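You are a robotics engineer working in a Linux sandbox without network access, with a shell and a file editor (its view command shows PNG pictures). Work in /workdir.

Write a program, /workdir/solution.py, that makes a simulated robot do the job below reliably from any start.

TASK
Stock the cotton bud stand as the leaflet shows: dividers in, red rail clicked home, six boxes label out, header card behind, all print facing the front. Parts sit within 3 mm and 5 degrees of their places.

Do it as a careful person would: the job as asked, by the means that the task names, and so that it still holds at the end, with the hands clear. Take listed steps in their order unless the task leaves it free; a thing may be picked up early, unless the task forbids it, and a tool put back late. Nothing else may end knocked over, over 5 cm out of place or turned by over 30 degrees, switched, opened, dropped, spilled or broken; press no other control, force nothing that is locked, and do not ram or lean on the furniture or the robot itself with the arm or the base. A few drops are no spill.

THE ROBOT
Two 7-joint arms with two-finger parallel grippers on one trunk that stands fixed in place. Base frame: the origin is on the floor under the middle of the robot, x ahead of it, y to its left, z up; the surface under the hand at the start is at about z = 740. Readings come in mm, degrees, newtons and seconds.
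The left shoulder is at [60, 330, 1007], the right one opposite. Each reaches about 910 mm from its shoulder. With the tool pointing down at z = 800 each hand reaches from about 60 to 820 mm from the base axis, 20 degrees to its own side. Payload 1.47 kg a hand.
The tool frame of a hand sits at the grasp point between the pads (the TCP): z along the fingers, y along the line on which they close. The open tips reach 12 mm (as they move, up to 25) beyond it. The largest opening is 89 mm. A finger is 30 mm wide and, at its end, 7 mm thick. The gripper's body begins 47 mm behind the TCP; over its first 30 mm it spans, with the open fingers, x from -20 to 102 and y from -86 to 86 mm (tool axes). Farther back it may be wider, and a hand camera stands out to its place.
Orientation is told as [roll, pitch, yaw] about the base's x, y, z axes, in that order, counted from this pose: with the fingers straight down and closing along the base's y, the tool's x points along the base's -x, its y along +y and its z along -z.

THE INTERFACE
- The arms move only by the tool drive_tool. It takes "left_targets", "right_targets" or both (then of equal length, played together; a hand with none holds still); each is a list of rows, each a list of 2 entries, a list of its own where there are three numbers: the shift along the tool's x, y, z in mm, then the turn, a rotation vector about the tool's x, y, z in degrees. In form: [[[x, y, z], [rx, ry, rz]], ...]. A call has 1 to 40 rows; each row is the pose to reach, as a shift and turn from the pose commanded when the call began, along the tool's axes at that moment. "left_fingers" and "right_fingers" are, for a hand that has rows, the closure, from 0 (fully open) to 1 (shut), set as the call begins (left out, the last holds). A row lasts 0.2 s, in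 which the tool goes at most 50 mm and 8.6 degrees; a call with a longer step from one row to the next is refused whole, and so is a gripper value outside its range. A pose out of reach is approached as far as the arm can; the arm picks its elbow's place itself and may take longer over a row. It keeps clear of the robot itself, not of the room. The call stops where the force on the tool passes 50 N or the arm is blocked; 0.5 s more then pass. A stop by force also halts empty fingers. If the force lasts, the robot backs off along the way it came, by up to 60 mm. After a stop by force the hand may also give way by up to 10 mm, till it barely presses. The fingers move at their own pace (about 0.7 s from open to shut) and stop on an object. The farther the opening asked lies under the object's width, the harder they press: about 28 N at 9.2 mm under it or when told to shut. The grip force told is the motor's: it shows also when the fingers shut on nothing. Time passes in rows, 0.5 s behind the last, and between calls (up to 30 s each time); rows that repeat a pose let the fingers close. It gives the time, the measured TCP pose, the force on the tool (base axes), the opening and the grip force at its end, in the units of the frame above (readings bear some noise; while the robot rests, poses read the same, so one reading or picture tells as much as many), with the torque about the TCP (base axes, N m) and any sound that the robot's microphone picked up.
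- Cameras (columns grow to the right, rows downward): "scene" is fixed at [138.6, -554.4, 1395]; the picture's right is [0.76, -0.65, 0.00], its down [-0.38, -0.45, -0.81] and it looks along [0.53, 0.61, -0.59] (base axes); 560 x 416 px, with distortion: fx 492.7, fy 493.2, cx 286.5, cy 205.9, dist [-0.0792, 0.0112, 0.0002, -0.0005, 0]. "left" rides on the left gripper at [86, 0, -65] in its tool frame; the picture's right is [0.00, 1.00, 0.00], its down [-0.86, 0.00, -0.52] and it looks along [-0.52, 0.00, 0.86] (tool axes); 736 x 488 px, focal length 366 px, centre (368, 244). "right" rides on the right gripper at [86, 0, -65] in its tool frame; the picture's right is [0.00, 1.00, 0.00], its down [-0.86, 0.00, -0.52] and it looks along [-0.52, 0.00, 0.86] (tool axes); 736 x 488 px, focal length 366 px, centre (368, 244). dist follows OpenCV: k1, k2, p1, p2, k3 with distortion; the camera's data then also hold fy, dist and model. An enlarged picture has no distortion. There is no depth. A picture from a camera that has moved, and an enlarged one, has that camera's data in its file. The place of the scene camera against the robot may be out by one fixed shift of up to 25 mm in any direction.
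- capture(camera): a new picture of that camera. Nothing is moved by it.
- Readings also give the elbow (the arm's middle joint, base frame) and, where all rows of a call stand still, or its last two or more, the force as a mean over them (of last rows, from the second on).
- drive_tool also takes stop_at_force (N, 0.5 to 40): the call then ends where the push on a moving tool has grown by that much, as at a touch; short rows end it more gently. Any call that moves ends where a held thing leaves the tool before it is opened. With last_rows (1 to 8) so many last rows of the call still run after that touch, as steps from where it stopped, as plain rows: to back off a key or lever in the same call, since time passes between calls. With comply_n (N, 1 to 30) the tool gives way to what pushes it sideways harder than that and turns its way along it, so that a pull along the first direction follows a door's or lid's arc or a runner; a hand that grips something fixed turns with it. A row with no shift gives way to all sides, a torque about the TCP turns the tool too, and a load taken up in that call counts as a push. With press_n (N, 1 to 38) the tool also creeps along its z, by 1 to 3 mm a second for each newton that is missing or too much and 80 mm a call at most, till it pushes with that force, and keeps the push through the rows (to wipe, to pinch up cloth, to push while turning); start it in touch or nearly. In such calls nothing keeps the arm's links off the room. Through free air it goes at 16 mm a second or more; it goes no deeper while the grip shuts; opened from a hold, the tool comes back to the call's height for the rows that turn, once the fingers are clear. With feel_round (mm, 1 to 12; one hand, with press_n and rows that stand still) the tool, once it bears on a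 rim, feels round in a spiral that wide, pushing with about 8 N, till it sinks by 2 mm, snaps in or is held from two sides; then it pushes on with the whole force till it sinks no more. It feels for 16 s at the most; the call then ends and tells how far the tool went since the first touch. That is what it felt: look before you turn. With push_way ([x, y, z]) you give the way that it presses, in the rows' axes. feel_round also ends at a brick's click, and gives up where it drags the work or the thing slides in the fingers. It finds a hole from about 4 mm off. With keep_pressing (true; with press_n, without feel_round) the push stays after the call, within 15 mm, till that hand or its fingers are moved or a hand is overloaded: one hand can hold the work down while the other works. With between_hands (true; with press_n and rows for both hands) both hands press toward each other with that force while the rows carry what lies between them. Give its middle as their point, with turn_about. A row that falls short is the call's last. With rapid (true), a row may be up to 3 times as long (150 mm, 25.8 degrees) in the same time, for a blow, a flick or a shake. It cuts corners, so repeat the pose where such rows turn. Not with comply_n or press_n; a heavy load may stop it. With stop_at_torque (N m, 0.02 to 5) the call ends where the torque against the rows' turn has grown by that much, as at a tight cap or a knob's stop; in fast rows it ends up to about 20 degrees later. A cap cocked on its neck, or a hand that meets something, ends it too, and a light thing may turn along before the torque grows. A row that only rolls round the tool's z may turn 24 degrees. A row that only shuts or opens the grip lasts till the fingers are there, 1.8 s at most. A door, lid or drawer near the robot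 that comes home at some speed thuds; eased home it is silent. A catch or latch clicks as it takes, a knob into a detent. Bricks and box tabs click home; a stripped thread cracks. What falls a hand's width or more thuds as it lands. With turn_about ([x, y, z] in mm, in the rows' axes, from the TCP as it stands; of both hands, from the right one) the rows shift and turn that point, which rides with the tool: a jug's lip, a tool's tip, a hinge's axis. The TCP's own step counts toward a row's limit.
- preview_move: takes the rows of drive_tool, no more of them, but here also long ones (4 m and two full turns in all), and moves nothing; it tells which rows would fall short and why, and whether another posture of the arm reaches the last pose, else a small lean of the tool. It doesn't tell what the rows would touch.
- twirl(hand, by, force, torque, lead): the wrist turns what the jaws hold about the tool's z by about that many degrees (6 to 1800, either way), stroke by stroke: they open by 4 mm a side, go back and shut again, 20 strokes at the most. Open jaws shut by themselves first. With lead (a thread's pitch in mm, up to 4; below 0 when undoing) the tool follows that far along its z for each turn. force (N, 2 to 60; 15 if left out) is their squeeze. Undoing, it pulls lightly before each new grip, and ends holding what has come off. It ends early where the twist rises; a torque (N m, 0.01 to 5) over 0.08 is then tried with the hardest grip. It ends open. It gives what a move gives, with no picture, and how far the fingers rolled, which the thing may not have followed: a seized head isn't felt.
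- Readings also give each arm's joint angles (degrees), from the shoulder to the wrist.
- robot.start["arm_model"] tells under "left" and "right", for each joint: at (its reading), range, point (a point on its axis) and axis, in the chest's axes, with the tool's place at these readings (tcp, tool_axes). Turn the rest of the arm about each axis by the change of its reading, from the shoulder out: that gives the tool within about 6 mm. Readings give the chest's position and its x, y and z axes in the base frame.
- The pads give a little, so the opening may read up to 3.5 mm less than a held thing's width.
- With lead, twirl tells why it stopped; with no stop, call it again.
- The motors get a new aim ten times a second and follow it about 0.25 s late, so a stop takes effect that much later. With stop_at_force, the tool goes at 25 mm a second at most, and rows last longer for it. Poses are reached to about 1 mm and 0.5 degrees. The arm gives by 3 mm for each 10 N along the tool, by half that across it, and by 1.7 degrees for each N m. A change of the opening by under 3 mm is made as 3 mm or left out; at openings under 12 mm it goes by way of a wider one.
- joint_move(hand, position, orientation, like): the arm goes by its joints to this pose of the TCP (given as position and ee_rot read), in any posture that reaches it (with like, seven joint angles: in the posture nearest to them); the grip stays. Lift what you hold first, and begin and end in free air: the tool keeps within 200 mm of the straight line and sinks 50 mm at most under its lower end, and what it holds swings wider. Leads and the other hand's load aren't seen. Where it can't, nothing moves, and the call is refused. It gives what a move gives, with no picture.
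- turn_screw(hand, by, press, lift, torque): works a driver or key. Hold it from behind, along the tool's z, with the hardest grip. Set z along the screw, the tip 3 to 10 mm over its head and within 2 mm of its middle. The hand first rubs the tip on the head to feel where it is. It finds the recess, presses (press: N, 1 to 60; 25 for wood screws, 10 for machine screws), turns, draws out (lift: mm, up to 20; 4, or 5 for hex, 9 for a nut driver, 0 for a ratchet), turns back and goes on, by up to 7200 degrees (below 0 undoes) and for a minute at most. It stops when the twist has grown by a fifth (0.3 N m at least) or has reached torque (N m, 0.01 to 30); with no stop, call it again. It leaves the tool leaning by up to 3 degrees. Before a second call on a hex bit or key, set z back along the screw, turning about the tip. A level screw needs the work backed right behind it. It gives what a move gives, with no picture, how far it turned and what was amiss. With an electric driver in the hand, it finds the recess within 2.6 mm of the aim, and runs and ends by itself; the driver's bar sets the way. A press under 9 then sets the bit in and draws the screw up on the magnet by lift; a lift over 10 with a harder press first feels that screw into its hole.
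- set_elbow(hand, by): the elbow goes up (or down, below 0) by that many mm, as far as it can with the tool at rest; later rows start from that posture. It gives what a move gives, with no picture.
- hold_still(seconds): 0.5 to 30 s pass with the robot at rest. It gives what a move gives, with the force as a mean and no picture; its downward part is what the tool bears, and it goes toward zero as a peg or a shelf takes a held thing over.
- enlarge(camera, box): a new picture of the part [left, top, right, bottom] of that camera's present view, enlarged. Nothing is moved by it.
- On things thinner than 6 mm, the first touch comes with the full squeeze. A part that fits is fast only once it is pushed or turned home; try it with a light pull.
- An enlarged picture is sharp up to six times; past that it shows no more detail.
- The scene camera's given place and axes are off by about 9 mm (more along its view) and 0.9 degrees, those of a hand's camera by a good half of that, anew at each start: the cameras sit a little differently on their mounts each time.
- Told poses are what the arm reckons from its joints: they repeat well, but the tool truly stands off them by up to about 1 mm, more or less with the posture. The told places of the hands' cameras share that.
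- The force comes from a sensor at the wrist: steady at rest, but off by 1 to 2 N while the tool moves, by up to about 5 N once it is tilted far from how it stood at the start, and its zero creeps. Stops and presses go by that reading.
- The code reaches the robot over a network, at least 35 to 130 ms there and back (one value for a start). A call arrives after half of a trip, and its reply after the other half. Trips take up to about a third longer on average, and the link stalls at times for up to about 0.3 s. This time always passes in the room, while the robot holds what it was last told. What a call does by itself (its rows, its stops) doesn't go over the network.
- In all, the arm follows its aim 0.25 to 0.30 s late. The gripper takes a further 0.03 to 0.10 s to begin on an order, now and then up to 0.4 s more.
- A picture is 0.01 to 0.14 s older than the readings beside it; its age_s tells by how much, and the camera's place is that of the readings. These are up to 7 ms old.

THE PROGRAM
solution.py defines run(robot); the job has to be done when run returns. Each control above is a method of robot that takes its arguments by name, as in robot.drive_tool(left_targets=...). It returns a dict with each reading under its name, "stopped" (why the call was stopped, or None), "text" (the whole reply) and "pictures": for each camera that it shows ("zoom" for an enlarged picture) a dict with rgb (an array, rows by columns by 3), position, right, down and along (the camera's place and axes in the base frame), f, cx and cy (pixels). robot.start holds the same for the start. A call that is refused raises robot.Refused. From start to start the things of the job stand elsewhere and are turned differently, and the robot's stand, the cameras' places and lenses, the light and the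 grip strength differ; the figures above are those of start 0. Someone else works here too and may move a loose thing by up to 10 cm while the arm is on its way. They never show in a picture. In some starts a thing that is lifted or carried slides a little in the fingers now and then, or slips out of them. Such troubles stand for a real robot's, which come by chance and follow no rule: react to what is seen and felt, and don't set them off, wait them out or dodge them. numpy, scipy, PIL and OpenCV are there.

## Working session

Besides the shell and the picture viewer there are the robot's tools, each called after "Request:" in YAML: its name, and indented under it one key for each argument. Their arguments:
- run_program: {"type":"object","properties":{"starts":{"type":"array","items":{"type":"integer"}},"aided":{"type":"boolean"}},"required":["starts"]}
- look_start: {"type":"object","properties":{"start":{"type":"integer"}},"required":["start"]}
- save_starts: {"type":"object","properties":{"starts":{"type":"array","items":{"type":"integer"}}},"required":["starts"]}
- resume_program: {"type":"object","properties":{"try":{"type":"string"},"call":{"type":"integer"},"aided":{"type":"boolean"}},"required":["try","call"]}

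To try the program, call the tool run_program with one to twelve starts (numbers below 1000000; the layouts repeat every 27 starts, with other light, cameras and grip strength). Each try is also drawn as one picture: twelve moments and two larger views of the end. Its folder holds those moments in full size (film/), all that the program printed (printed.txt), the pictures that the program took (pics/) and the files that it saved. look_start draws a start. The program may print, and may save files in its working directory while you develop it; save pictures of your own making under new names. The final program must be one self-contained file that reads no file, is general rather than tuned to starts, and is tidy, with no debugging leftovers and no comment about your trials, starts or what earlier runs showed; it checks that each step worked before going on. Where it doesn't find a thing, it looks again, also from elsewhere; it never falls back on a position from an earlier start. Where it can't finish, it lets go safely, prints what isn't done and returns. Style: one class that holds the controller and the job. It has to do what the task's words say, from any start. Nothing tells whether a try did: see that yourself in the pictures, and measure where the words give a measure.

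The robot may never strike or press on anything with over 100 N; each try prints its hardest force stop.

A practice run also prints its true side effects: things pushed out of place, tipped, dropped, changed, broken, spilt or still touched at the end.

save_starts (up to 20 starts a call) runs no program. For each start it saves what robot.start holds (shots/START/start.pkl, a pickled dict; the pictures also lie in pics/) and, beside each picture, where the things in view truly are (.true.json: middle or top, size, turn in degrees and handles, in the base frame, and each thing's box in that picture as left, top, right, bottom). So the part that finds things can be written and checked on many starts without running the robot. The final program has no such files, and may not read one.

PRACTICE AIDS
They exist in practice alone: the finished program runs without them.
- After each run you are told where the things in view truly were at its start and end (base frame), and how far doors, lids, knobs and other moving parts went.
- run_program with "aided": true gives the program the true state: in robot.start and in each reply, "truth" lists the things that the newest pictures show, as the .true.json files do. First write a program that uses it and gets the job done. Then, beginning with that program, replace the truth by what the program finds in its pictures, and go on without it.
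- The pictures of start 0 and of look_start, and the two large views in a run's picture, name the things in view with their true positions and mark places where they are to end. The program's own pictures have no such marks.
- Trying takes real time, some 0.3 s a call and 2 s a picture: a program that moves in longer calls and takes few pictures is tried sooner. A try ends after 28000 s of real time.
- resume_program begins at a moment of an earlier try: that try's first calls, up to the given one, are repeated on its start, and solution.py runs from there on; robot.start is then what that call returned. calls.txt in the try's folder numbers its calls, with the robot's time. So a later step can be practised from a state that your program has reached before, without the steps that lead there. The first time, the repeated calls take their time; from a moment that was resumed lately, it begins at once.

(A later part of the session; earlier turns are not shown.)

```bash
cd /workdir && cat src/a_shapes.py src/b_motion.py
```

```text
"""Stocks the cotton bud stand: dividers, price rail, six boxes, header card.

Things are found by fitting models of their edges to the hand cameras' pictures; the stand serves
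to calibrate those cameras. Grasps and paths are planned against a model of everything in view.
While one hand puts a part in, the other one watches it from the side.

Poses are 4 x 4 matrices in mm. A thing's own frame lies in the middle of its underside, with x
along its length, y toward its back and z up.
"""
import heapq
from contextlib import suppress
from functools import lru_cache
from itertools import combinations, islice, product
from types import SimpleNamespace as Record

import cv2
import numpy as np
from scipy import ndimage
from scipy.spatial import ConvexHull, KDTree
from scipy.spatial.transform import Rotation

X, Y, Z = np.eye(3)
HANDS = ('left', 'right')
OTHER = {'left': 'right', 'right': 'left'}
SIDE = {'left': 1, 'right': -1}
TABLE = 740.0
TOOL_DOWN = np.diag([-1.0, 1.0, -1.0])
FULL_OPENING = 88.7
COLUMN, WRIST_REACH, UTMOST_REACH = 165.0, 641.0, 647.0

# Heights and ledges in the stand's frame.
LOW_FLOOR, HIGH_FLOOR, RIB = 18.0, 66.0, 6.0
DIVIDER_SEAT, RAIL_SEAT, CARD_SEAT = 6.0, 6.0, 36.0
LANE = 115.0
GROOVE_Y, CARD_Y = -70.3, 71.3
REST_SLOT = 20.0
LIFT = {'divider': 32, 'rail': 20, 'box': 14, 'card': 32}
RUB = {'divider': 1.6, 'rail': 2.2, 'card': 3.0}

# How far a fit may move a camera (mm, degrees), or a thing that may lie anyhow.
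FIXED, LOOSE = (1e-3, 1e-3), (1.0, 0.15)
FREE = np.full(6, 4.0)

# Ways in which the colour falls across an edge, from its inside to its outside.
GREY = np.array([1, 1, 1]) / 3
DARK = -GREY
YELLOW = np.array([0.4, 0.4, -0.8])
RED = np.array([0.8, -1.6, 0.8])
WOOD = np.array([0.9, 0.0, -0.9])
ANY = np.zeros(3)


def shift(x=0.0, y=0.0, z=0.0):
    return np.array([[1, 0, 0, x], [0, 1, 0, y], [0, 0, 1, z], [0, 0, 0, 1]], float)


def turn(axis, degrees, about=(0.0, 0.0, 0.0)):
    pose = shift()
    pose[:3, :3] = cv2.Rodrigues(np.radians(degrees) * np.asarray(axis, float))[0]
    pose[:3, 3] = about - pose[:3, :3] @ about
    return pose


def frame(x_axis, y_axis, z_axis, origin):
    return np.vstack([np.column_stack([x_axis, y_axis, z_axis, origin]), [0, 0, 0, 1]])


def inv(pose):
    return np.linalg.inv(pose)


def carry(pose, points):
    return (pose[:3, :3] @ np.transpose(points)).T + pose[:3, 3]


def unit(vectors):
    return vectors / (np.linalg.norm(vectors, axis=-1, keepdims=True) + 1e-12)


def to_step(pose):
    """A pose as six numbers: its shift and its rotation vector in degrees."""
    return np.concatenate([pose[:3, 3], np.degrees(cv2.Rodrigues(pose[:3, :3])[0].ravel())])


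def from_step(step):
    return shift(*step[:3]) @ turn(step[3:], 1.0)


def roll_pitch_yaw(tool):
    turned = tool[:3, :3] @ TOOL_DOWN
    yaw = np.degrees(np.arctan2(turned[1, 0], turned[0, 0]))
    rest = turn(Z, -yaw)[:3, :3] @ turned
    return np.r_[np.degrees(np.arctan2([-rest[1, 2], -rest[2, 0]], [rest[1, 1], rest[0, 0]])), yaw]


def gap(a, b):
    """How far two poses lie apart, in mm and in degrees."""
    step = to_step(inv(a) @ b)
    return np.linalg.norm(step[:3]), np.linalg.norm(step[3:])


def between(a, b, mm, degrees):
    """Poses on the straight way from a to b, the last one being b."""
    step = to_step(inv(a) @ b)
    count = int(max(np.linalg.norm(step[:3]) / mm, np.linalg.norm(step[3:]) / degrees)) + 1
    return [a @ from_step(step * k / count) for k in range(1, count + 1)]


def levelled(pose):
    """The nearest pose that stands upright on the table."""
    return shift(*pose[:2, 3], TABLE) @ turn(Z, np.degrees(np.arctan2(pose[1, 0], pose[0, 0])))


def upright(pose):
    """The pose of a plate that no longer leans to either face."""
    return pose @ turn(X, -np.degrees(np.arctan2(pose[2, 1], pose[2, 2])))


def moved(thing, move=np.eye(4), **changes):
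    """A copy of a thing, or of any record with a pose."""
    return Record(**{**vars(thing), 'pose': move @ thing.pose, **changes})


def centre(thing):
    return carry(thing.pose, thing.model.middle)


def block(xs, ys, zs):
    return np.array(list(product(xs, ys, zs)), float)


def grid(span, step):
    steps = np.arange(-round(span / step), round(span / step) + 1) * step
    return np.array(list(product(steps, steps)), float)


def bulk(bodies, spacing):
    """Convex bodies, given by their corners, as eight planes each and as points along their edges."""
    solids, rims = [], []
    for corners in bodies:
        planes = ConvexHull(corners).equations
        planes = planes[np.unique(planes.round(3) + 0.0, axis=0, return_index=True)[1]]
        solids.append(np.resize(planes, (8, 4)))
        on = np.abs(corners @ planes[:, :3].T + planes[:, 3]) < 1e-3
        for (a, on_a), (b, on_b) in combinations(zip(corners, on), 2):
            if (on_a & on_b).sum() > 1:
                rims.append(np.linspace(a, b, int(np.linalg.norm(b - a) / spacing) + 2))
    return Record(solids=np.array(solids), rims=np.unique(np.vstack(rims).round(2), axis=0))


def joined(placed):
    """One bulk of several, each given with its pose."""
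    return Record(solids=np.vstack([each.solids @ inv(pose) for each, pose in placed]),
                  rims=np.vstack([carry(pose, each.rims) for each, pose in placed]))


def solids_of(things):
    return np.vstack([np.zeros((0, 8, 4))] + [thing.model.solids @ inv(thing.pose) for thing in things])


def distance(points, solids):
    """How far each point at least lies from the nearest solid; below zero inside it."""
    planes = solids.transpose(1, 0, 2).reshape(-1, 4).astype(np.float32)
    heights = planes[:, :3] @ points.reshape(-1, 3).T.astype(np.float32) + planes[:, 3:]
    return heights.reshape(8, len(solids), -1).max(0).min(0).reshape(points.shape[:-1])


def clearance(mover, poses, around, enough=10.0):
    """How near a bulk comes to another one in these poses, where that is less than enough."""
    placed = np.vstack([carry(pose, mover.rims) for pose in poses])
    low, high = placed.min(0) - enough, placed.max(0) + enough
    normals = around.solids[..., :3]
    apart = (normals @ (low + high) - np.abs(normals) @ (high - low)) / 2 + around.solids[..., 3]
    solids = around.solids[(apart < 0).all(1)]
    rims = around.rims[((around.rims > low) & (around.rims < high)).all(1)]
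    least = min(distance(placed, solids).min(), enough) if len(solids) else enough
    if len(rims) and least > 0:
        least = min(least, distance(np.vstack([carry(inv(pose), rims) for pose in poses]), mover.solids).min())
    return least


def hidden(points, eye, solids):
    """Which points a solid hides from the eye."""
    planes = solids.transpose(1, 0, 2).reshape(-1, 4)
    start = (planes[:, :3] @ points.T + planes[:, 3:] + 0.3).astype(np.float32)
    rate = (planes[:, :3] @ eye + planes[:, 3] + 0.3).astype(np.float32)[:, None] - start
    crossing = -start / np.where(np.abs(rate) < 1e-6, 1e-6, rate)
    enters = np.where(rate < 0, crossing, 0).reshape(8, len(solids), len(points)).max(0)
    leaves = np.where(rate < 0, 1, crossing).reshape(8, len(solids), len(points)).min(0)
    return (np.maximum(enters, 0) < np.minimum(leaves, 1)).any(0)


def edge(a, b, outward, colour=GREY, sides=(ANY, ANY), ridge=False):
    """A line on a thing: a step in colour, or a ridge; sides are the normals of the faces that meet in it."""
    return Record(a=np.array(a, float), b=np.array(b, float), outward=outward, colour=colour,
                  sides=sides, ridge=ridge)


def imprint(points, beside, normal, colour):
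    """Print on a face: at its points there is more of a colour than at those moved beside them."""
    return Record(points=np.vstack([points, points + beside]), normal=normal, colour=colour)


def shape(bodies, edges, spacing, prints=(), **more):
    """A kind of thing: its convex bodies, its print, and points along the edges that a picture shows."""
    owners, points = [], []
    for line in edges:
        count = max(1, round(np.linalg.norm(line.b - line.a) / spacing))
        owners += [line] * count
        points += [line.a + (line.b - line.a) * (k + 0.5) / count for k in range(count)]
    columns = {name: np.array([getattr(line, name) for line in owners])
               for name in ('outward', 'colour', 'sides', 'ridge')}
    lines = np.array([(e.a, e.b) for e in edges if np.linalg.norm(e.b - e.a) > 27])
    return Record(corners=bodies[0], middle=bodies[0].mean(0), points=np.array(points), lines=lines,
                  along=unit(np.array([e.b - e.a for e in owners])), prints=prints,
                  **vars(bulk(bodies, 6)), **columns, **more)


def plate(outline, thickness, colour, spacing, **more):
    """A shape that has this outline in x and z, given counterclockwise, all through its y."""
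    ring = np.array([[x, 0, z] for x, z in outline], float)
    normals = unit(np.cross(Y, np.roll(ring, -1, 0) - ring))
    half, edges = Y * thickness / 2, []
    for a, b, normal, before in zip(ring, np.roll(ring, -1, 0), normals, np.roll(normals, 1, 0)):
        edges.append(edge(a - half, a + half, normal + before, colour, (normal, before)))
        for s in (1, -1):
            edges.append(edge(a + s * half, b + s * half, normal + s * Y, colour, (normal, s * Y)))
    return shape([np.vstack([ring - half, ring + half])], edges, spacing, thickness=thickness, **more)


def slab(length, thickness, height, colour, spacing, **more):
    outline = [(-length / 2, 0), (length / 2, 0), (length / 2, height), (-length / 2, height)]
    return plate(outline, thickness, colour, spacing, **more)


def stand_shape():
    low, high = LOW_FLOOR, HIGH_FLOOR
    bodies = [block((-174.5, 174.5), (-80.5, 80.5), (0, low)),
              block((-174.5, 174.5), (-1.4, 80.5), (0, high))]
    edges = [edge((-169, -73.9, low), (169, -73.9, low), Y),
             edge((-169, -80.5, low), (169, -80.5, low), -Y),
             edge((-99, 69.1, high), (99, 69.1, high), Y),
             edge((-99, 73.55, high), (99, 73.55, high), -Y),
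             edge((-169, 80.5, high), (169, 80.5, high), Y)]
    for s in (1, -1):
        for x, outward in ((55.0 * s, s * X), (60.05 * s, -s * X)):
            edges += [edge((x, -65, low), (x, -22, low), outward),
                      edge((x, -1.4, low + 3), (x, -1.4, high - 3), outward),
                      edge((x, 3, high), (x, 47, high), outward),
                      edge((x, 53, high), (x, 61, high), outward)]
        edges += [edge((56.5 * s, 62.3, high), (58.5 * s, 62.3, high), -Y),
                  edge((100.5 * s, 70.5, high), (100.5 * s, 72.2, high), -s * X)]
        for front, back, top in ((-80.5, -1.4, low + 14), (-1.4, 80.5, high + 14)):
            bodies.append(block((170.7 * s, 174.5 * s), (front, back), (0, top)))
            for x, outward in ((174.5 * s, s * X), (170.7 * s, -s * X)):
                edges.append(edge((x, front + 1, top), (x, back - 2, top), outward))
    for lane in (-LANE, 0, LANE):
        edges.append(edge((lane - 53, -66.65, low), (lane + 53, -66.65, low), -Y))
        for y, top in ((-18.75, low + RIB), (-0.15, high + RIB), (49.9, high + RIB)):
            for s in (1, -1):
                edges.append(edge((lane - 45, y + 1.3 * s, top), (lane + 45, y + 1.3 * s, top), s * Y))
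    for y, top in ((-18.75, low + RIB), (-0.15, high + RIB), (49.9, high + RIB)):
        bodies.append(block((-170, 170), (y - 1.2, y + 1.2), (0, top)))
    return shape(bodies, edges, 6)


def box_shape():
    """A box is clear; it is known by its lid's rim, sticker and tabs, and by its labels."""
    top, edges = 76.0, []
    for s in (1, -1):
        edges += [edge((-50, 21 * s, top), (50, 21 * s, top), s * Y, ridge=True),
                  edge((-50, 21.3 * s, 0.3), (50, 21.3 * s, 0.3), s * Y - Z, ANY),
                  edge((-36 - 14 * s, 21.5 * s, 63.5), (50, 21.5 * s, 63.5), Z),
                  edge((-36 - 14 * s, 21.5 * s, 15), (50, 21.5 * s, 15), -Z),
                  edge((45 * s, -6, top), (45 * s, 6, top), -s * X),
                  edge((53.5 * s, -6, 66.5), (53.5 * s, 6, 66.5), Z, DARK, ridge=True),
                  edge((53.5 * s, -6, 57.5), (53.5 * s, 6, 57.5), -Z),
                  edge((53.5 * s, -19, 0), (53.5 * s, 19, 0), s * X - Z, ANY)]
        for t in (1, -1):
            edges += [edge((53 * s, 9 * t, top), (53 * s, 19 * t, top), s * X, ridge=True),
                      edge((46 * s, 7 * t, top), (51 * s, 7 * t, top), t * Y),
                      edge((53.3 * s, 21.3 * t, 20), (53.3 * s, 21.3 * t, 62), s * X + t * Y, ANY, (s * X, t * Y))]
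    for y, left, right, low, high in ((-21.5, -52, -24, 15, 63.5), (21.5, -43.6, -12.3, 29.4, 46.3)):
        edges += [edge((left + 2, y, z), (right - 2, y, z), way * Z, DARK) for z, way in ((low, -1), (high, 1))]
        edges += [edge((x, y, low + 2), (x, y, high - 2), way * X, DARK) for x, way in ((left, -1), (right, 1))]
    angles = np.linspace(0, 2 * np.pi, 41)
    oval = np.column_stack([20 + 20.05 * np.cos(angles), 13.05 * np.sin(angles), 0 * angles + top])
    edges += [edge(a, b, unit(np.cross(b - a, Z)), YELLOW) for a, b in zip(oval, oval[1:])]
    prints = [imprint(block(np.arange(8, 33, 3), np.arange(-8, 9, 4), [top]), -40 * X, Z, YELLOW),
              imprint(block(np.arange(-48, -27, 3), [-21.5], np.arange(19, 61, 4)), 76 * X, -Y, DARK),
              imprint(block(np.arange(-41, -14, 2), [21.5], np.arange(32, 45, 4)), 56 * X, Y, DARK)]
    return shape([block((-53.5, 53.5), (-21.5, 21.5), (0, top))], edges, 3.5, prints, thickness=43.0)


def leaflet_shape():
    corners = np.array([(-210, -96.5, 0), (210, -96.5, 0), (210, 38, 265), (-210, 38, 265)], float)
    edges = [edge(a, b, unit(a + b - 2 * corners.mean(0)))
             for a, b in zip(corners, np.roll(corners, -1, 0))]
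    return shape([np.vstack([corners, corners[:2] * (1, -1, 1)])], edges, 12)


SHAPES = {
    'stand': stand_shape(),
    'box': box_shape(),
    'leaflet': leaflet_shape(),
    'divider': plate([(-63.5, 0), (63.5, 0), (63.5, 105), (10, 105), (-63.5, 50)], 4, ANY, 4),
    'rail': slab(338, 6, 32, RED, 6, prints=[
        imprint(block(x + np.arange(-32, 33, 4), [-3], (20, 23, 26)), -15 * Z, -Y, GREY) for x in (-112, 0, 112)]),
    'card': slab(200, 4, 190, DARK, 7, prints=[
        imprint(block(np.arange(-70, 71, 2), [-2], (157, 160, 163)), -130 * Z, -Y, GREY)]),
    'divider rest': slab(150, 50, 30, WOOD, 6),
    'rail rest': slab(360, 40, 14, WOOD, 10),
    'card rest': slab(220, 75, 30, WOOD, 8),
}
BODY_CORNERS = np.vstack([block((-22, 22), (-52, 52), [-47]), [(110, 0, -58)]])
FOREARM = bulk([block((-55, 405), (-55, 55), (-55, 55))], 25)


def stocked(parts):
    """The shape of the stand with parts in it, each given by its shape and its pose in the stand."""
    placed = [(SHAPES['stand'], np.eye(4))] + parts
    whole = {**vars(SHAPES['stand']), **vars(joined(placed))}
    whole['points'] = np.vstack([carry(pose, each.points) for each, pose in placed])
    for name in ('outward', 'along', 'sides'):
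        whole[name] = np.concatenate([getattr(each, name) @ pose[:3, :3].T for each, pose in placed])
< truncated lines 326-466 >
...:
        """Goes straight to a pose, at pace mm a row; tells whether it got there unstopped."""
        return self.play(hand, between(self.aimed[hand], goal, pace, min(pace / 2, 7.0)), touch, opening)

    def move(self, hand, goal, pace=25.0, touch=None, opening=None):
        """Goes straight to a pose through free air."""
        self.arrive(hand, goal, self.drive(hand, goal, pace, touch, opening))

    def arrive(self, hand, goal, unstopped):
        mm, degrees = gap(self.tool(hand), goal)
        if not unstopped or mm > 5 or degrees > 2.5:
            raise RuntimeError(f'the {hand} hand did not get through')

    def trim(self, hand, goal, point):
        """Makes up for what the arm has missed of a pose, as it shows at a point of the tool frame."""
        for _ in range(4):
            miss = carry(goal, point) - carry(self.tool(hand), point)
            if np.linalg.norm(miss[:2]) < 0.12:
                break
            self.drive(hand, shift(*miss[:2]) @ self.aimed[hand])

    def fingers(self, hand, opening):
        self.play(hand, [self.aimed[hand]] * 3, opening=opening)

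    # ---- Kinematics ----

    def forward(self, hand, joints):
        """The tool's pose, and a point on and the direction of each joint's axis."""
        arm, pose, points, axes = self.arms[hand], np.eye(4), [], []
        for point, axis, angle in zip(arm.points, arm.axes, np.degrees(joints - arm.at)):
            points.append(carry(pose, point))
            axes.append(pose[:3, :3] @ axis)
            pose = pose @ turn(axis, angle, point)
        return pose @ arm.tool, np.array(points), np.array(axes)

    def solve(self, hand, goal, joints, ease=0):
        """Joint angles for a pose, or None; the first ease steps also raise the elbow."""
        for step in range(ease + 20):
            tool, points, axes = self.forward(hand, joints)
            twist = cv2.Rodrigues(goal[:3, :3] @ tool[:3, :3].T)[0].ravel()
            error = np.r_[(goal[:3, 3] - tool[:3, 3]) / 300, twist]
            if step >= ease and np.linalg.norm(error) < 5e-4:
                return joints
            jacobian = np.vstack([np.cross(axes, tool[:3, 3] - points).T / 300, axes.T])
            pull = -joints * Z[[0, 0, 2, 0, 0, 0, 0]] * (step < ease)
            change = pull + jacobian.T @ np.linalg.solve(
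                jacobian @ jacobian.T + 2e-4 * np.eye(6), error - jacobian @ pull)
            change *= min(1, 0.5 / (np.abs(change).max() + 1e-9))
            joints = np.clip(joints + change, *self.arms[hand].limits.T)
        return None

    def postures(self, hand, goal):
        """Joint angles that reach a pose with the elbow up and the wrist not flipped over."""
        arm = self.arms[hand]
        wrist = carry(goal, (0, 0, -247)) - arm.points[0]
        for forearm, extra in product(np.radians([0, 70, -70]), (0, 2 * np.pi)):
            seed = np.array([np.arctan2(wrist[1], wrist[0]) * arm.axes[0, 2], 0.2, 0, 1.6, forearm, 1.0, 0])
            spin = inv(self.forward(hand, seed)[0]) @ goal
            seed[6] = np.arctan2(spin[0, 1] - spin[1, 0], spin[0, 0] + spin[1, 1])
            if extra and abs(seed[6]) < 2.2:
                continue
            seed[6] -= extra * np.sign(seed[6])
            joints = self.solve(hand, goal, seed, ease=10)
            if joints is not None and abs(joints[2]) < 0.7 and abs(joints[4]) < 2.0 and abs(joints[6]) < 2.8:
                yield joints

    def stretch(self, hand, tools):
        """The least distance from shoulder to wrist that these poses ask for."""
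        tools = np.asarray(tools)
        flange = tools[..., :3, 3] - 247 * tools[..., :3, 2] - self.arms[hand].points[0]
        along = (flange * tools[..., :3, 2]).sum(-1)
        return np.hypot(along, np.sqrt(np.abs((flange ** 2).sum(-1) - along ** 2)) - 76)

    def off_column(self, hand, points):
        """How far points lie from the column that carries an arm's shoulder."""
        offset = points - self.arms[hand].points[0]
        return np.linalg.norm(np.maximum(offset, (-np.inf, -np.inf, 0)), axis=-1)

    # ---- Room to move ----

    def limb(self, hand, joints, opening):
        """The bulk of a forearm and its hand in a posture."""
        tool, points, _ = self.forward(hand, joints)
        along = unit(points[4] - points[3])
        across = unit(np.cross(along, X + Y / 3 + Z / 7))
        return joined([(FOREARM, frame(along, across, np.cross(along, across), points[3])), (gripper(opening), tool)])

    def obstacles(self, hand, *but, arm=True):
        """All that a hand must keep clear of, but for the named things and what it holds."""
        but += (self.held.part.name,) if self.holds(hand) else ()
        placed = [(thing.model, thing.pose) for thing in self.things.values()
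                  if thing.name not in but and not thing.lost]
        placed.append((bulk([block((150, 1500), (-1500, 1500), (0, TABLE))] + self.fences, 1e4), np.eye(4)))
        if arm:
            other = OTHER[hand]
            limb = self.limb(other, self.joints(other), self.opening(other))
            placed.append((limb, self.tool(other) @ inv(self.forward(other, self.joints(other))[0])))
        return joined(placed)

    def arm_clear(self, hand, joints, around):
        """Whether the forearm stays off the things around, and the wrist off the arm's own column."""
        points = self.forward(hand, joints)[1]
        return (self.off_column(hand, points[4]) > COLUMN
                and distance(np.linspace(points[3], points[4], 8), around.solids).min() > 62)

    def follow(self, hand, joints, tools, around):
        """The joint angles at the end of straight moves through these poses, or None."""
        for a, b in zip(tools, tools[1:]):
            for pose in between(a, b, 70, 12):
                joints = self.solve(hand, pose, joints)
                if joints is None or not self.arm_clear(hand, joints, around):
                    return None
        return joints

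    def posture_for(self, hand, tools, around):
        """Joint angles at the first pose from which the arm gets through the others, or None."""
        for joints in self.postures(hand, tools[0]):
            if self.arm_clear(hand, joints, around) and self.follow(hand, joints, tools, around) is not None:
                return joints
        return None

    def traveller(self, hand):
        """A hand as it is about to set out: its pose, its posture, and its bulk with that of its load."""
        load = [(self.held.part.model, inv(self.held.grasp.tool))] if self.holds(hand) else []
        return Record(hand=hand, pose=self.tool(hand), joints=self.joints(hand), loaded=bool(load),
                      bulk=joined([(gripper(self.opening(hand)), np.eye(4))] + load))

    def sweep(self, hand, first, last, loaded=False):
        """The tool's poses between two postures; a load goes straight, and turns about the vertical."""
        shares = np.linspace(0, 1, int(np.abs(last - first).max() / 0.06) + 2)
        tools = [self.forward(hand, first + share * (last - first))[0] for share in shares]
        if not loaded:
            return tools
        spin = sum(to_step(b @ inv(a))[5] for a, b in zip(tools, tools[1:]))
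        tilt, way = to_step(inv(turn(Z, spin) @ tools[0]) @ tools[-1])[3:], (tools[-1] - tools[0])[:3, 3]
        shares = np.linspace(0, 1, int(max(np.linalg.norm(way) / 20, (abs(spin) + np.linalg.norm(tilt)) / 6)) + 2)
        return [shift(*way * t) @ turn(Z, spin * t, tools[0][:3, 3]) @ tools[0] @ turn(tilt, t) for t in shares]

    def exits(self, hand, pose, mover, around):
        """Ways from a pose out into free air that need no turning, the cheapest first."""
        along = unit(np.cross(pose[:3, 1], Z) + 1e-3 * pose[:3, 2] * (1, 1, 0))
        axes = np.array([30 * along, 30 * np.cross(Z, along), 16 * Z])
        least, farthest = min(clearance(mover, [pose], around) - 1.5, 8), max(self.stretch(hand, pose), WRIST_REACH)
        queue, done, ends = [(0.0, (0, 0, 0), None, [pose, pose])], set(), []
        while queue and queue[0][0] < 420:
            cost, cell, _, way = heapq.heappop(queue)
            if cell in done or cost and self.stretch(hand, way[-1]) > farthest:
                continue
            room = clearance(mover, between(*way[-2:], 12, 5), around, 20)
            if room < least:
                continue
            done.add(cell)
            end = way[-1][:3, 3]
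            if (all(np.linalg.norm(end - other) > 12 + cost / 4 for other in ends)
                    and clearance(mover, way[-1:], around, 20) >= 20):
                ends.append(end)
                yield Record(cost=cost, way=way, least=least, end=end, joints=None, tried=False)
            for step in product((0, 1, -1), (0, 1, -1), (0, 1, 2)):
                onward = tuple(np.add(cell, step))
                if onward not in done:
                    price = np.linalg.norm(step @ axes) * (1 + (20 - room) / 25)
                    heapq.heappush(queue, (cost + price, onward, cell, way + [shift(*onward @ axes) @ pose]))

    def open_up(self, hand, exit_, joints, mover, around):
        """Straightens a way out, and tells whether the arm can follow it."""
        if not exit_.tried:
            way, rest = exit_.way[:1], exit_.way[2:]
            while rest:
                far = next(k for k in range(len(rest) - 1, -1, -1) if k == 0 or clearance(
                    mover, between(way[-1], rest[k], 12, 5), around) >= exit_.least)
                way, rest = way + [rest[far]], rest[far + 1:]
            exit_.way, exit_.joints, exit_.tried = way, self.follow(hand, joints, way, around), True
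        return exit_.joints is not None

    def route(self, traveller, goal, posture, around):
        """A way to a pose: out into free air, across, and in again; or None."""
        hand, mover = traveller.hand, traveller.bulk
        sources = [self.exits(hand, pose, mover, around) for pose in (traveller.pose, goal)]
        outs, ins, refused = [], [], set()
        for number in (1, 5, 15, 45):
            for known, source in zip((outs, ins), sources):
                known += islice(source, number - len(known))
            pairs = sorted(product(outs, ins), key=lambda pair: (
                pair[0].cost + pair[1].cost + 0.7 * np.linalg.norm(pair[0].end - pair[1].end)))
            for out, into in pairs:
                if ((id(out), id(into)) in refused or not self.open_up(hand, out, traveller.joints, mover, around)
                        or not self.open_up(hand, into, posture, mover, around)):
                    continue
                refused.add((id(out), id(into)))
                tools = self.sweep(hand, out.joints, into.joints, traveller.loaded)
                order = np.argsort((np.arange(len(tools)) + 2) % 5, kind='stable')
                if any(clearance(mover, [tools[i]], around, 17) < 17 for i in order):
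                    continue
                if (self.follow(hand, out.joints, tools, around) is not None if traveller.loaded else all(
                        self.arm_clear(hand, joints, around) for joints in np.linspace(out.joints, into.joints, 12))):
                    return Record(out=out, into=into, tools=tools)
        return None

    def travel(self, hand, goal, posture):
        """Takes a hand and its load to a pose; failing a direct route, it goes home first, and then the other hand."""
        if max(gap(self.tool(hand), goal)) < 2:
            return
        for next_ in (hand, OTHER[hand], None):
            route = self.route(self.traveller(hand), goal, posture, self.obstacles(hand))
            if route:
                return self.pass_along(hand, route)
            if next_ == hand or next_ and not self.holds(next_):
                self.go_home(next_)
        raise RuntimeError(f'the {hand} hand has no free route')

    def pass_along(self, hand, route):
        for pose in route.out.way[1:]:
            self.move(hand, pose, pace=12)
        first, last, end = route.out.joints, route.into.joints, route.into.way[-1]
        if self.holds(hand):
            self.arrive(hand, end, self.play(hand, route.tools[1:-1] + [end]))
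        else:
            turns = np.abs(last - first) * (1, 1, 1, 1, 1, 1, 0.4)
            for joints in np.linspace(first, last, int(turns.max()) + 2)[1:]:
                self.swing(hand, end if np.allclose(joints, last) else self.forward(hand, joints)[0], joints)
        for pose in route.into.way[-2::-1]:
            self.move(hand, pose, pace=12)

    def swing(self, hand, pose, joints):
        """Goes to a pose by the joints, or in rows along the same way where that is refused."""
        try:
            self.call('joint_move', {hand: pose}, hand=hand, position=pose[:3, 3].tolist(),
                      orientation=roll_pitch_yaw(pose).tolist(), like=np.degrees(joints).tolist())
        except self.robot.Refused:
            tools = [self.aimed[hand]] + self.sweep(hand, self.joints(hand), joints)[1:-1] + [pose]
            self.play(hand, [step for a, b in zip(tools, tools[1:]) for step in between(a, b, 45, 8)])
        self.arrive(hand, pose, not self.state['stopped'])

    def home(self, hand):
        pose = shift(400, 330 * SIDE[hand], TABLE + 420) @ turn(Z, 180) @ frame(*TOOL_DOWN, 0 * X)
        return pose, next(self.postures(hand, pose))

    def at_home(self, hand):
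        return max(gap(self.tool(hand), self.home(hand)[0])) < 5

    def go_home(self, hand):
        """Takes a hand up and to its own side, if there is a route."""
        if not self.at_home(hand):
            route = self.route(self.traveller(hand), *self.home(hand), self.obstacles(hand))
            if route:
                self.pass_along(hand, route)

    def aim(self, hand, target, eye, spin=0):
        """Brings a hand's camera near to eye, looking at target, its wrist spun by about so much."""
        around, mover, options = self.obstacles(hand), self.traveller(hand).bulk, []
        toward = unit((self.arms[hand].points[0] - target) * (1, 1, 0))
        for nearer, higher, extra in product((0, 50, 100, 160, 230), (0, 50, 110, 180), (0, 20, -20, 45, -45, 80, -80)):
            place = eye + nearer * toward + higher * Z
            along = unit(target - place)
            right = unit(np.cross(along, Z - toward))
            camera = frame(right, np.cross(along, right), along, place) @ turn(Z, spin + extra)
            options.append((nearer + higher + abs(extra) * 1.5, camera @ turn(X, -5) @ inv(self.mount[hand])))
        for _, pose in sorted(options, key=lambda option: option[0]):
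            if self.stretch(hand, pose) < WRIST_REACH - 10 and clearance(mover, [pose], around, 35) >= 35:
                posture = self.posture_for(hand, [pose], around)
                if posture is not None:
                    return self.travel(hand, pose, posture)
        raise RuntimeError(f'the {hand} camera has no place to look from')
```

```bash
cd /workdir && cat src/e_planning.py
```

```text
    # ---- Planning a grasp for both ends of a trip ----

    @staticmethod
    def places():
        """The places in the stand, in the leaflet's order, each with the ways that lead into it.

        A way lists the part's poses in the stand's frame, from above the place to where it is let
        go; at its mouth, the part's lead is about to enter. Long plates enter with a corner first.
        Leaning forward on the way leaves the fingers room behind a box, and spares the arm some reach.
        """
        def slot(kind, place, ways, lead=0 * X):
            return Record(kind=kind, place=place, ways=ways, lead=lead, part=None, sits=None)

        def way(place, steps, mouth, lead=0 * X):
            poses = [shift(x, y, z - place[2, 3]) @ place @ turn(Y, -tilt, lead) for x, y, z, tilt in steps]
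            return [Record(poses=poses, mouth=mouth, cost=0)]

        slots = []
        for x in (LANE / 2, -LANE / 2):
            place = shift(x, -1.6, DIVIDER_SEAT) @ turn(Z, 90)
            steps = [(0, y, z, 0) for y, z in ((-3.5, HIGH_FLOOR + 28), (-3.5, HIGH_FLOOR + 3), (-3.5, LOW_FLOOR - 3),
                                               (0, LOW_FLOOR - 3), (0, DIVIDER_SEAT))]
            slots.append(slot('divider', place, way(place, steps, 1), 30 * X))
        place, lead = shift(0, GROOVE_Y, RAIL_SEAT), -169 * X
        steps = ((4.5, -6, LOW_FLOOR + 26, 3.6), (4.5, -6, LOW_FLOOR + 3, 3.6), (4.5, 0, LOW_FLOOR + 3, 3.6),
                 (4.5, 0, LOW_FLOOR - 4, 3.6), (-3, 0, LOW_FLOOR - 4, 3.6), (-2.8, 0, LOW_FLOOR - 6, 0),
                 (-2.6, 0, RAIL_SEAT + 1, 0))
        slots.append(slot('rail', place, way(place, steps, 2, lead), lead))
        for front, back, floor, wall, over in ((1.15, 48.6, HIGH_FLOOR, RIB, DIVIDER_SEAT + 108),
                                               (GROOVE_Y + 3, -20.05, LOW_FLOOR, RAIL_SEAT + 32 - LOW_FLOOR, 98)):
            for x in (0, -LANE - 0.1, LANE + 0.1):
                ways = []
                for lean in (0, 3, 6, 8, 10, 12, 16, 20, 24):
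                    overhang = wall * np.tan(np.radians(lean))
                    play = max((back - front - 43 - overhang) / 2, 0.9)
                    steps = [(play, over + 20), (play, over)] + [(play, floor + 2), (-1, floor + 2)] * int(overhang > 2.5)
                    poses = [shift(x, front + overhang + y, z) @ turn(X, lean) @ shift(y=21.5)
                             for y, z in steps + [(steps[-1][0], floor)]]
                    if overhang < 4.3:
                        ways.append(Record(poses=poses, mouth=1, cost=(lean + 2 * overhang) / 7))
                slots.append(slot('box', shift(x, (front + back) / 2, floor), ways))
        place, lead = shift(0, CARD_Y, CARD_SEAT), -100 * X
        steps = ((2.5, 0, HIGH_FLOOR + 95, 2), (2.5, 0, HIGH_FLOOR + 3, 2), (2.5, 0, HIGH_FLOOR - 4, 2),
                 (-1.5, 0, HIGH_FLOOR - 4, 2), (-1.5, 0, HIGH_FLOOR - 5, 0), (0, 0, CARD_SEAT, 0))
        ways = way(place, steps, 1, lead)
        ways[0].poses[0] = ways[0].poses[0] @ turn(X, 12)
        ways[0].poses[-1] = ways[0].poses[-1] @ turn(X, 0.6, 15 * Z)
        return slots + [slot('card', place, ways, lead)]

    def ways_into(self, slot, stand=None):
        stand = self.things['stand'].pose if stand is None else stand
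        return [Record(**dict(vars(way), poses=[stand @ pose for pose in way.poses])) for way in slot.ways]

    def spots(self, part):
        """Ways to set a part down on free table near the stand: a box upright or on one end, a plate leaning low."""
        stand, taken, ways = self.things['stand'].pose, [], []
        stances = {(0, 0): 0, (0, 90): 5, (0, -90): 5} if part.kind == 'box' else {
            (lean, tilt): 4 - abs(lean) / 20 for lean in (-80, -50, 0, 50, 80) for tilt in (0, 90, 180, 270)}
        around = joined([(thing.model, thing.pose) for thing in self.things.values() if thing is not part]
                        + [(bulk(self.fences, 1e4), np.eye(4))])
        places = block(np.arange(360, 700, 20), np.arange(-400, 540, 20), [TABLE])
        room = distance(places + 8 * Z, around.solids)
        costs = (np.linalg.norm(places - centre(part), axis=1) / 300 + np.abs(places - stand[:3, 3])[:, 1] / 200
                 + places[:, 0] / 300 - np.minimum(room, 110) / 30)
        for i in np.argsort(costs):
            if room[i] > 45 and len(taken) < 4 and all(np.linalg.norm(places[i] - other) > 90 for other in taken):
                taken.append(places[i])
                for yaw, ((lean, tilt), price) in product(np.arange(-180, 180, 30), stances.items()):
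                    pose = frame(*levelled(stand)[:3, :3].T, places[i]) @ turn(Z, yaw) @ turn(X, lean) @ turn(Y, tilt)
                    pose = pose @ shift(*-part.model.middle)
                    pose = shift(z=TABLE - carry(pose, part.model.corners)[:, 2].min()) @ pose
                    if clearance(part.model, [pose], around, 25) >= 22:
                        ways.append(Record(poses=[shift(z=22) @ pose, pose], mouth=0,
                                           cost=costs[i] - costs.min() + (price or abs(yaw) / 60)))
        return ways

    def approaches(self, part, anyhow):
        """The poses in which the fingers meet a part and lift it, clear of the stand if it is in there.

        Anyhow, they may meet a far box askew, as if it leaned toward the robot.
        """
        found, rise, stand = [], LIFT[part.kind], joined([(SHAPES['stand'], self.things['stand'].pose)])
        while part.astray and rise < 70 and clearance(part.model, [shift(z=rise) @ part.pose], stand) < 0:
            rise += 10
        for lean in (0, 5, -5, 10, -10, 15, -15, 20, -20) if anyhow and part.kind == 'box' and not part.astray else [0]:
            pose = (part.pose if part.astray else upright(part.pose)) @ turn(X, lean, 60 * Z)
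            found.append(Record(poses=[pose, shift(z=rise) @ pose], lean=lean, cost=abs(lean) / 5))
        return found

    def effort(self, hand, way, tools, reach=WRIST_REACH):
        """What a way costs with each of these grasps; infinite where the arm cannot get there from above."""
        tools = np.array([pose @ tools for pose in way.poses])
        stretch = self.stretch(hand, tools).max(0)
        nearest = self.off_column(hand, tools[..., :3, 3] - 247 * tools[..., :3, 2]).min(0)
        lowest = (tools[..., 2, :3] @ BODY_CORNERS.T + tools[..., 2, 3:]).min((0, -1))
        tilt = np.degrees(np.arccos(np.clip(-tools[-1, ..., 2, 2], -1, 1)))
        cost = way.cost + tilt / 40 + np.maximum(tilt - 50, 0) / 25 + np.maximum(stretch - 620, 0) / 25
        return np.where((stretch < reach) & (nearest > COLUMN + 20) & (tilt < 92) & (lowest > TABLE), cost, np.inf)

    def plan_take(self, hand, thing, grasp, ways, around, budget=np.inf, room=3.0):
        """The cheapest free way to close the fingers on a part with this grasp, or None.

        A grasp by the very tips is for a plate that lies flat; they then go down to what it lies on.
        """
        own, stub = joined([(thing.model, thing.pose)]), 5 * (grasp.depth < 6)
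        for way in ways:
            cost = float(self.effort(hand, way, grasp.tool, UTMOST_REACH))
            tool, lifted = (pose @ grasp.tool for pose in way.poses)
            if cost >= budget or clearance(gripper(grasp.width, stub), [tool], around) < room:
                continue
            for spare in (22, 32, 45, 14, 10) if thing.kind == 'box' else (20, 14, 10, 7):
                opening = min(grasp.width + spare, 88)
                mover, before = gripper(opening, stub), tool @ shift(z=-grasp.depth - 22)
                deepest = tool @ shift(z=(fingertip(grasp.width) - fingertip(opening)) * (stub > 0))
                entry = between(before, deepest, 10, 5)[::-1]
                if (clearance(gripper(opening), [tool], own) >= min(4, spare / 2.5)
                        and clearance(mover, entry[:1], around) >= room
                        and clearance(mover, entry + [before, lifted], around) >= room):
                    return Record(way=way, tools=[before, tool, lifted], opening=opening,
                                  cost=cost + (spare < 20) * 0.4 + (spare < 10) * 2)
        return None

    def plan_put(self, hand, kind, grasp, ways, around, budget=np.inf, room=3.0):
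        """The cheapest free way to bring a part so held to its place, or None."""
        costs = [float(self.effort(hand, way, grasp.tool, UTMOST_REACH)) for way in ways]
        for i in np.argsort(costs)[:12]:
            if costs[i] >= budget:
                break
            tools = [pose @ grasp.tool for pose in ways[i].poses]
            if clearance(gripper(grasp.width), tools[::-1], around) < room + 0.5:
                continue
            away = tools[-1] @ shift(z=-grasp.depth - 14)
            wanted = 14 + int(150 * abs(tools[-1][2, 1])) * (kind == 'box')
            for spare in (wanted, 22, 14, 10, 7) if kind == 'box' else (14, 10):
                opening = min(grasp.width + min(spare, wanted), 88)
                if clearance(gripper(opening), between(away, tools[-1], 12, 5), around) >= room - 0.5:
                    return Record(way=ways[i], tools=tools + [away], opening=opening, cost=costs[i] + (spare < 10) * 0.3)
        return None

    def way_for(self, hand, kind, grasp, ways, around, room):
        """The like, with a posture in which the arm gets along it."""
        put = self.plan_put(hand, kind, grasp, ways, around, room=room)
        if put:
            put.posture = self.posture_for(hand, put.tools, around)
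        return put if put and put.posture is not None else None

    def connects(self, hand, part, grasp, take, put, around):
        """Whether there is a route from where a part is lifted to where it is put, and to a part astray at all."""
        bulk_ = joined([(gripper(grasp.width), np.eye(4)), (part.model, inv(grasp.tool))])
        lifted = Record(hand=hand, pose=take.tools[-1], joints=self.follow(hand, take.posture, take.tools, around),
                        loaded=True, bulk=bulk_)
        pose, joints = self.home(hand)
        empty = Record(hand=hand, pose=pose, joints=joints, loaded=False, bulk=gripper(take.opening))
        return (self.route(lifted, put.tools[0], put.posture, around)
                and (not part.astray or self.route(empty, take.tools[0], take.posture, self.obstacles(hand, arm=False))))

    def plan(self, hand, part, ways, budget=12.0, anyhow=False, routed=True):
        """The cheapest grasp with which a hand can take a part and bring it along one of the ways, or None."""
        options, around, best = grasps(part.kind, anyhow), self.obstacles(hand, part.name, arm=False), None
        tools = np.array([grasp.tool for grasp in options])
        approaches = self.approaches(part, anyhow)
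        taking = np.min([self.effort(hand, way, tools) for way in approaches], axis=0)
        putting = np.full(len(options), np.inf)
        near = taking < budget
        for way in ways:
            putting[near] = np.minimum(putting[near], self.effort(hand, way, tools[near]))
        prices = np.array([grasp.cost for grasp in options])
        for missed in part.missed:
            prices += 2 * (np.linalg.norm(tools[:, :3, 3] - missed, axis=1) < 30)
        least = prices + taking + putting
        failures = 0
        for i in np.argsort(least):
            if least[i] >= budget or failures > 50:
                break
            grasp = options[i]
            take = self.plan_take(hand, part, grasp, approaches, around, budget - prices[i] - putting[i])
            put = take and self.plan_put(hand, part.kind, grasp, ways, around, budget - prices[i] - take.cost)
            if not put:
                continue
            take.posture, put.posture = (self.posture_for(hand, each.tools, around) for each in (take, put))
            if take.posture is None or put.posture is None:
                failures += 1
                continue
            spin = abs(take.posture[6]) + abs(put.posture[6]) + abs(take.posture[6] - put.posture[6])
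            cost = prices[i] + take.cost + put.cost + spin / 30
            if cost < budget:
                if routed and not self.connects(hand, part, grasp, take, put, around):
                    failures += 7
                    continue
                best, budget = Record(hand=hand, part=part, grasp=grasp, take=take, put=put, anyhow=anyhow, cost=cost), cost - 0.1
        return best

    def choose(self, parts, ways, budget=12.0, anyhow=False):
        """The cheapest plan for any of these parts; no hand reaches far over to the other one's side."""
        best = None
        for part, hand in product(parts, HANDS):
            if SIDE[hand] * (centre(part) - self.things['stand'].pose[:3, 3])[1] > -130:
                best = self.plan(hand, part, ways, best.cost if best else budget, anyhow) or best
        return best
```

```bash
cd /workdir && sed -n 322,390p src/a_shapes.py; sed -n 1,80p src/b_motion.py
```

```text
    whole = {**vars(SHAPES['stand']), **vars(joined(placed))}
    whole['points'] = np.vstack([carry(pose, each.points) for each, pose in placed])
    for name in ('outward', 'along', 'sides'):
        whole[name] = np.concatenate([getattr(each, name) @ pose[:3, :3].T for each, pose in placed])
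    for name in ('colour', 'ridge'):
        whole[name] = np.concatenate([getattr(each, name) for each, _ in placed])
    return Record(**whole)


def fingertip(opening):
    """How far the tips reach beyond the TCP."""
    return np.sqrt(55.0 ** 2 - (opening / 2 - 8.5) ** 2) - 30


@lru_cache(None)
def gripper(opening, stub=0):
    """The hand's bulk in the tool frame, fingers first, without the last stub mm of their tips."""
    pad, tip = opening / 2, fingertip(opening)
    swing = np.arcsin((pad - 8.5) / 55) + np.radians(26.5)
    knuckle = 35 + 56 * np.sin(swing), 56 * np.cos(swing) - 91
    fingers = []
    for half, profile in (
            (15, [(pad, tip - stub), (pad + 7, tip - stub), (pad + 7, tip - 8), (pad, tip - 8)]),
            (15, [(pad, tip - 8), (pad + 14, tip - 8), (pad + 14, tip - 42), (pad, tip - 42)]),
            (15, [(pad, tip - 42), (pad + 14, tip - 42), (pad + 33, tip - 57), (pad + 33, tip - 66),
                  (pad, tip - 66)]),
            (7, [(pad + 33, tip - 57), knuckle, (50, -95), (pad, tip - 66)])):
        for s in (1, -1):
            fingers.append(np.array([(x, y * s, z) for x in (-half, half) for y, z in profile]))
    body = [np.vstack([block((-22, 22), (-52, 52), [-47]), block((-38, 38), (-52, 52), (-95, -160))]),
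            np.vstack([block((70, 110), (-15, 15), (-58, -102)), block([35], (-15, 15), (-112, -138))]),
            block((-58, -35), (-25, 25), (-82, -122)),
            block((-42, 42), (-42, 42), (-160, -280))]
    return bulk(fingers + body, 16)


@lru_cache(None)
def grasps(kind, anyhow=False):
    """Ways to pinch a part: the tool's pose in the part's frame, the width held, and a cost.

    The fingers take the faces and come from above. Anyhow, they come from all sides, and they may
    also take the upper and the lower edge; the divider's edges only near its low end.
    """
    model, found = SHAPES[kind], []
    middle, size = model.rims.mean(0) * (1, 0, 1), np.ptp(model.corners, axis=0).max()
    rims = bulk([model.corners], 1).rims
    pad = block(np.arange(-13.5, 14, 3), [0], np.arange(-37, 0, 2))
    tilts = np.array([8, 15, 22, 30, 40, 50, 60, 65, 70, 75, 80, 90])
    tilts = np.arange(0, 360, 15) if anyhow else np.r_[0, tilts, -tilts]
    edgewise = turn(Y, -18.4 * (kind == 'divider')) @ turn(X, 90)
    for closing, tilt, across in product([np.eye(4), edgewise][:1 + anyhow], tilts, range(-12, 13, 1 + anyhow)):
        axes = closing @ turn(Y, tilt) @ frame(*TOOL_DOWN, 0 * X)
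        ray = middle + across * size / 24 * axes[:3, 0] + np.outer(np.arange(-220, 220, 0.25), axes[:3, 2])
        inside = ray[distance(ray, model.solids) <= 0]
        depths = (10, 12, 15, 18, 26, 34, 42) + (model.thickness - 0.5,) * (closing is edgewise)
        for entry, depth in product(inside[:1], depths):
            tips = shift(*entry) @ axes @ shift(z=depth)
            touched = pad[distance(carry(tips, pad), model.solids) <= 0]
            own = carry(inv(tips), rims)
            held = own[(np.abs(own[:, 0]) < 15) & (own[:, 2] < 0), 1]
            if len(touched) < (20 if closing is edgewise else 28) or not len(held) or np.ptp(held) > 80:
                continue
            width = round(np.ptp(held))
            lever = np.linalg.norm((carry(tips, touched.mean(0)) - middle) * (1, anyhow, anyhow))
            cost = lever / np.sqrt(touched.var(0).sum()) / 4 + 45 / len(touched) + 20 / depth
            for spin in (0, 180):
                tool = tips @ shift(0, (held.max() + held.min()) / 2, -fingertip(width)) @ turn(Z, spin)
                found.append(Record(tool=tool, depth=depth, width=width, cost=cost))
    return found


class Stocker:
    """Drives both arms, keeps a model of the table, and does the job."""

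    def __init__(self, robot):
        self.robot = robot
        self.state = robot.start
        chest = frame(*np.array(self.state['chest axes']), self.state['chest position'])
        self.arms, self.mount = {}, {}
        for hand in HANDS:
            model, picture = self.state['arm_model'][hand], self.state['pictures'][hand]
            self.arms[hand] = Record(
                at=np.radians(model['at']), limits=np.radians(model['range']) + np.radians([7, -7]),
                points=carry(chest, model['point']), axes=unit(model['axis'] @ chest[:3, :3].T),
                tool=chest @ frame(*np.array(model['tool_axes']), model['tcp']))
            camera = frame(picture['right'], picture['down'], picture['along'], picture['position'])
            self.mount[hand] = inv(self.tool(hand)) @ from_step(to_step(camera))
        self.aimed = {hand: self.tool(hand) for hand in HANDS}
        self.white, self.calibrated, self.things = {}, [], {}
        self.fences = [block((280, 1200), (-1200, 1200), (TABLE, TABLE + 210)),
                       block((800, 1200), (-1200, 1200), (TABLE, TABLE + 280))]
        self.slots = self.places()
        self.held, self.surveyed, self.inspected, self.setbacks = None, False, False, 0

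    # ---- The robot ----

    def tool(self, hand):
        turned = Rotation.from_euler('xyz', self.state[hand + '_ee_rot'], degrees=True).as_matrix()
        return frame(*(turned @ TOOL_DOWN).T, self.state[hand + '_position'])

    def joints(self, hand):
        return np.radians(self.state[hand + '_joint angles'])

    def opening(self, hand):
        return int(np.clip(round(self.state[hand + '_grip_width']), 0, 88))

    def force(self, hand):
        return np.array(self.state[hand + '_wrist_force'])

    def holds(self, hand):
        return self.held is not None and self.held.hand == hand

    def call(self, control, goals=None, **arguments):
        """Uses a control, notes what each hand was last told, and notices when the held part is gone."""
        self.state = getattr(self.robot, control)(**arguments)
        for hand, goal in (goals or {}).items():
            mm, degrees = gap(self.tool(hand), goal)
            short = (mm > 3 or degrees > 2) and np.linalg.norm(self.force(hand)) < 4
            self.aimed[hand] = self.tool(hand) if short or self.state['stopped'] else goal
        if self.held:
            hand, part, grasp = self.held.hand, self.held.part, self.held.grasp
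            part.pose = self.tool(hand) @ inv(grasp.tool)
            if (f'({hand} hand): the held thing left' in (self.state['stopped'] or '')
                    or self.state[hand + '_grip_width'] < grasp.width * 0.6):
                self.lay(part, part.pose)
                self.held, part.lost = None, True
                raise RuntimeError(f'the {part.name} slipped out of the fingers')

    def settle(self, seconds=0.5):
        self.call('hold_still', seconds=seconds)

    def play(self, hand, way, touch=None, opening=None):
        """Goes through poses, one a row; tells whether it got to the last one unstopped."""
        more = {'stop_at_force': touch} if touch else {}
        if opening is not None:
            more[hand + '_fingers'] = float(np.clip(1 - opening / FULL_OPENING, 0, 1))
        for first in range(0, len(way), 40):
            poses = way[first:first + 40]
            rows = [to_step(inv(self.aimed[hand]) @ pose).reshape(2, 3).tolist() for pose in poses]
            self.call('drive_tool', {hand: poses[-1]}, **{hand + '_targets': rows}, **more)
            if self.aimed[hand] is not poses[-1]:
                return False
        return True

    def drive(self, hand, goal, pace=25.0, touch=None, opening=None):
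        """Goes straight to a pose, at pace mm a row; tells whether it got there unstopped."""
        return self.play(hand, between(self.aimed[hand], goal, pace, min(pace / 2, 7.0)), touch, opening)

    def move(self, hand, goal, pace=25.0, touch=None, opening=None):
```

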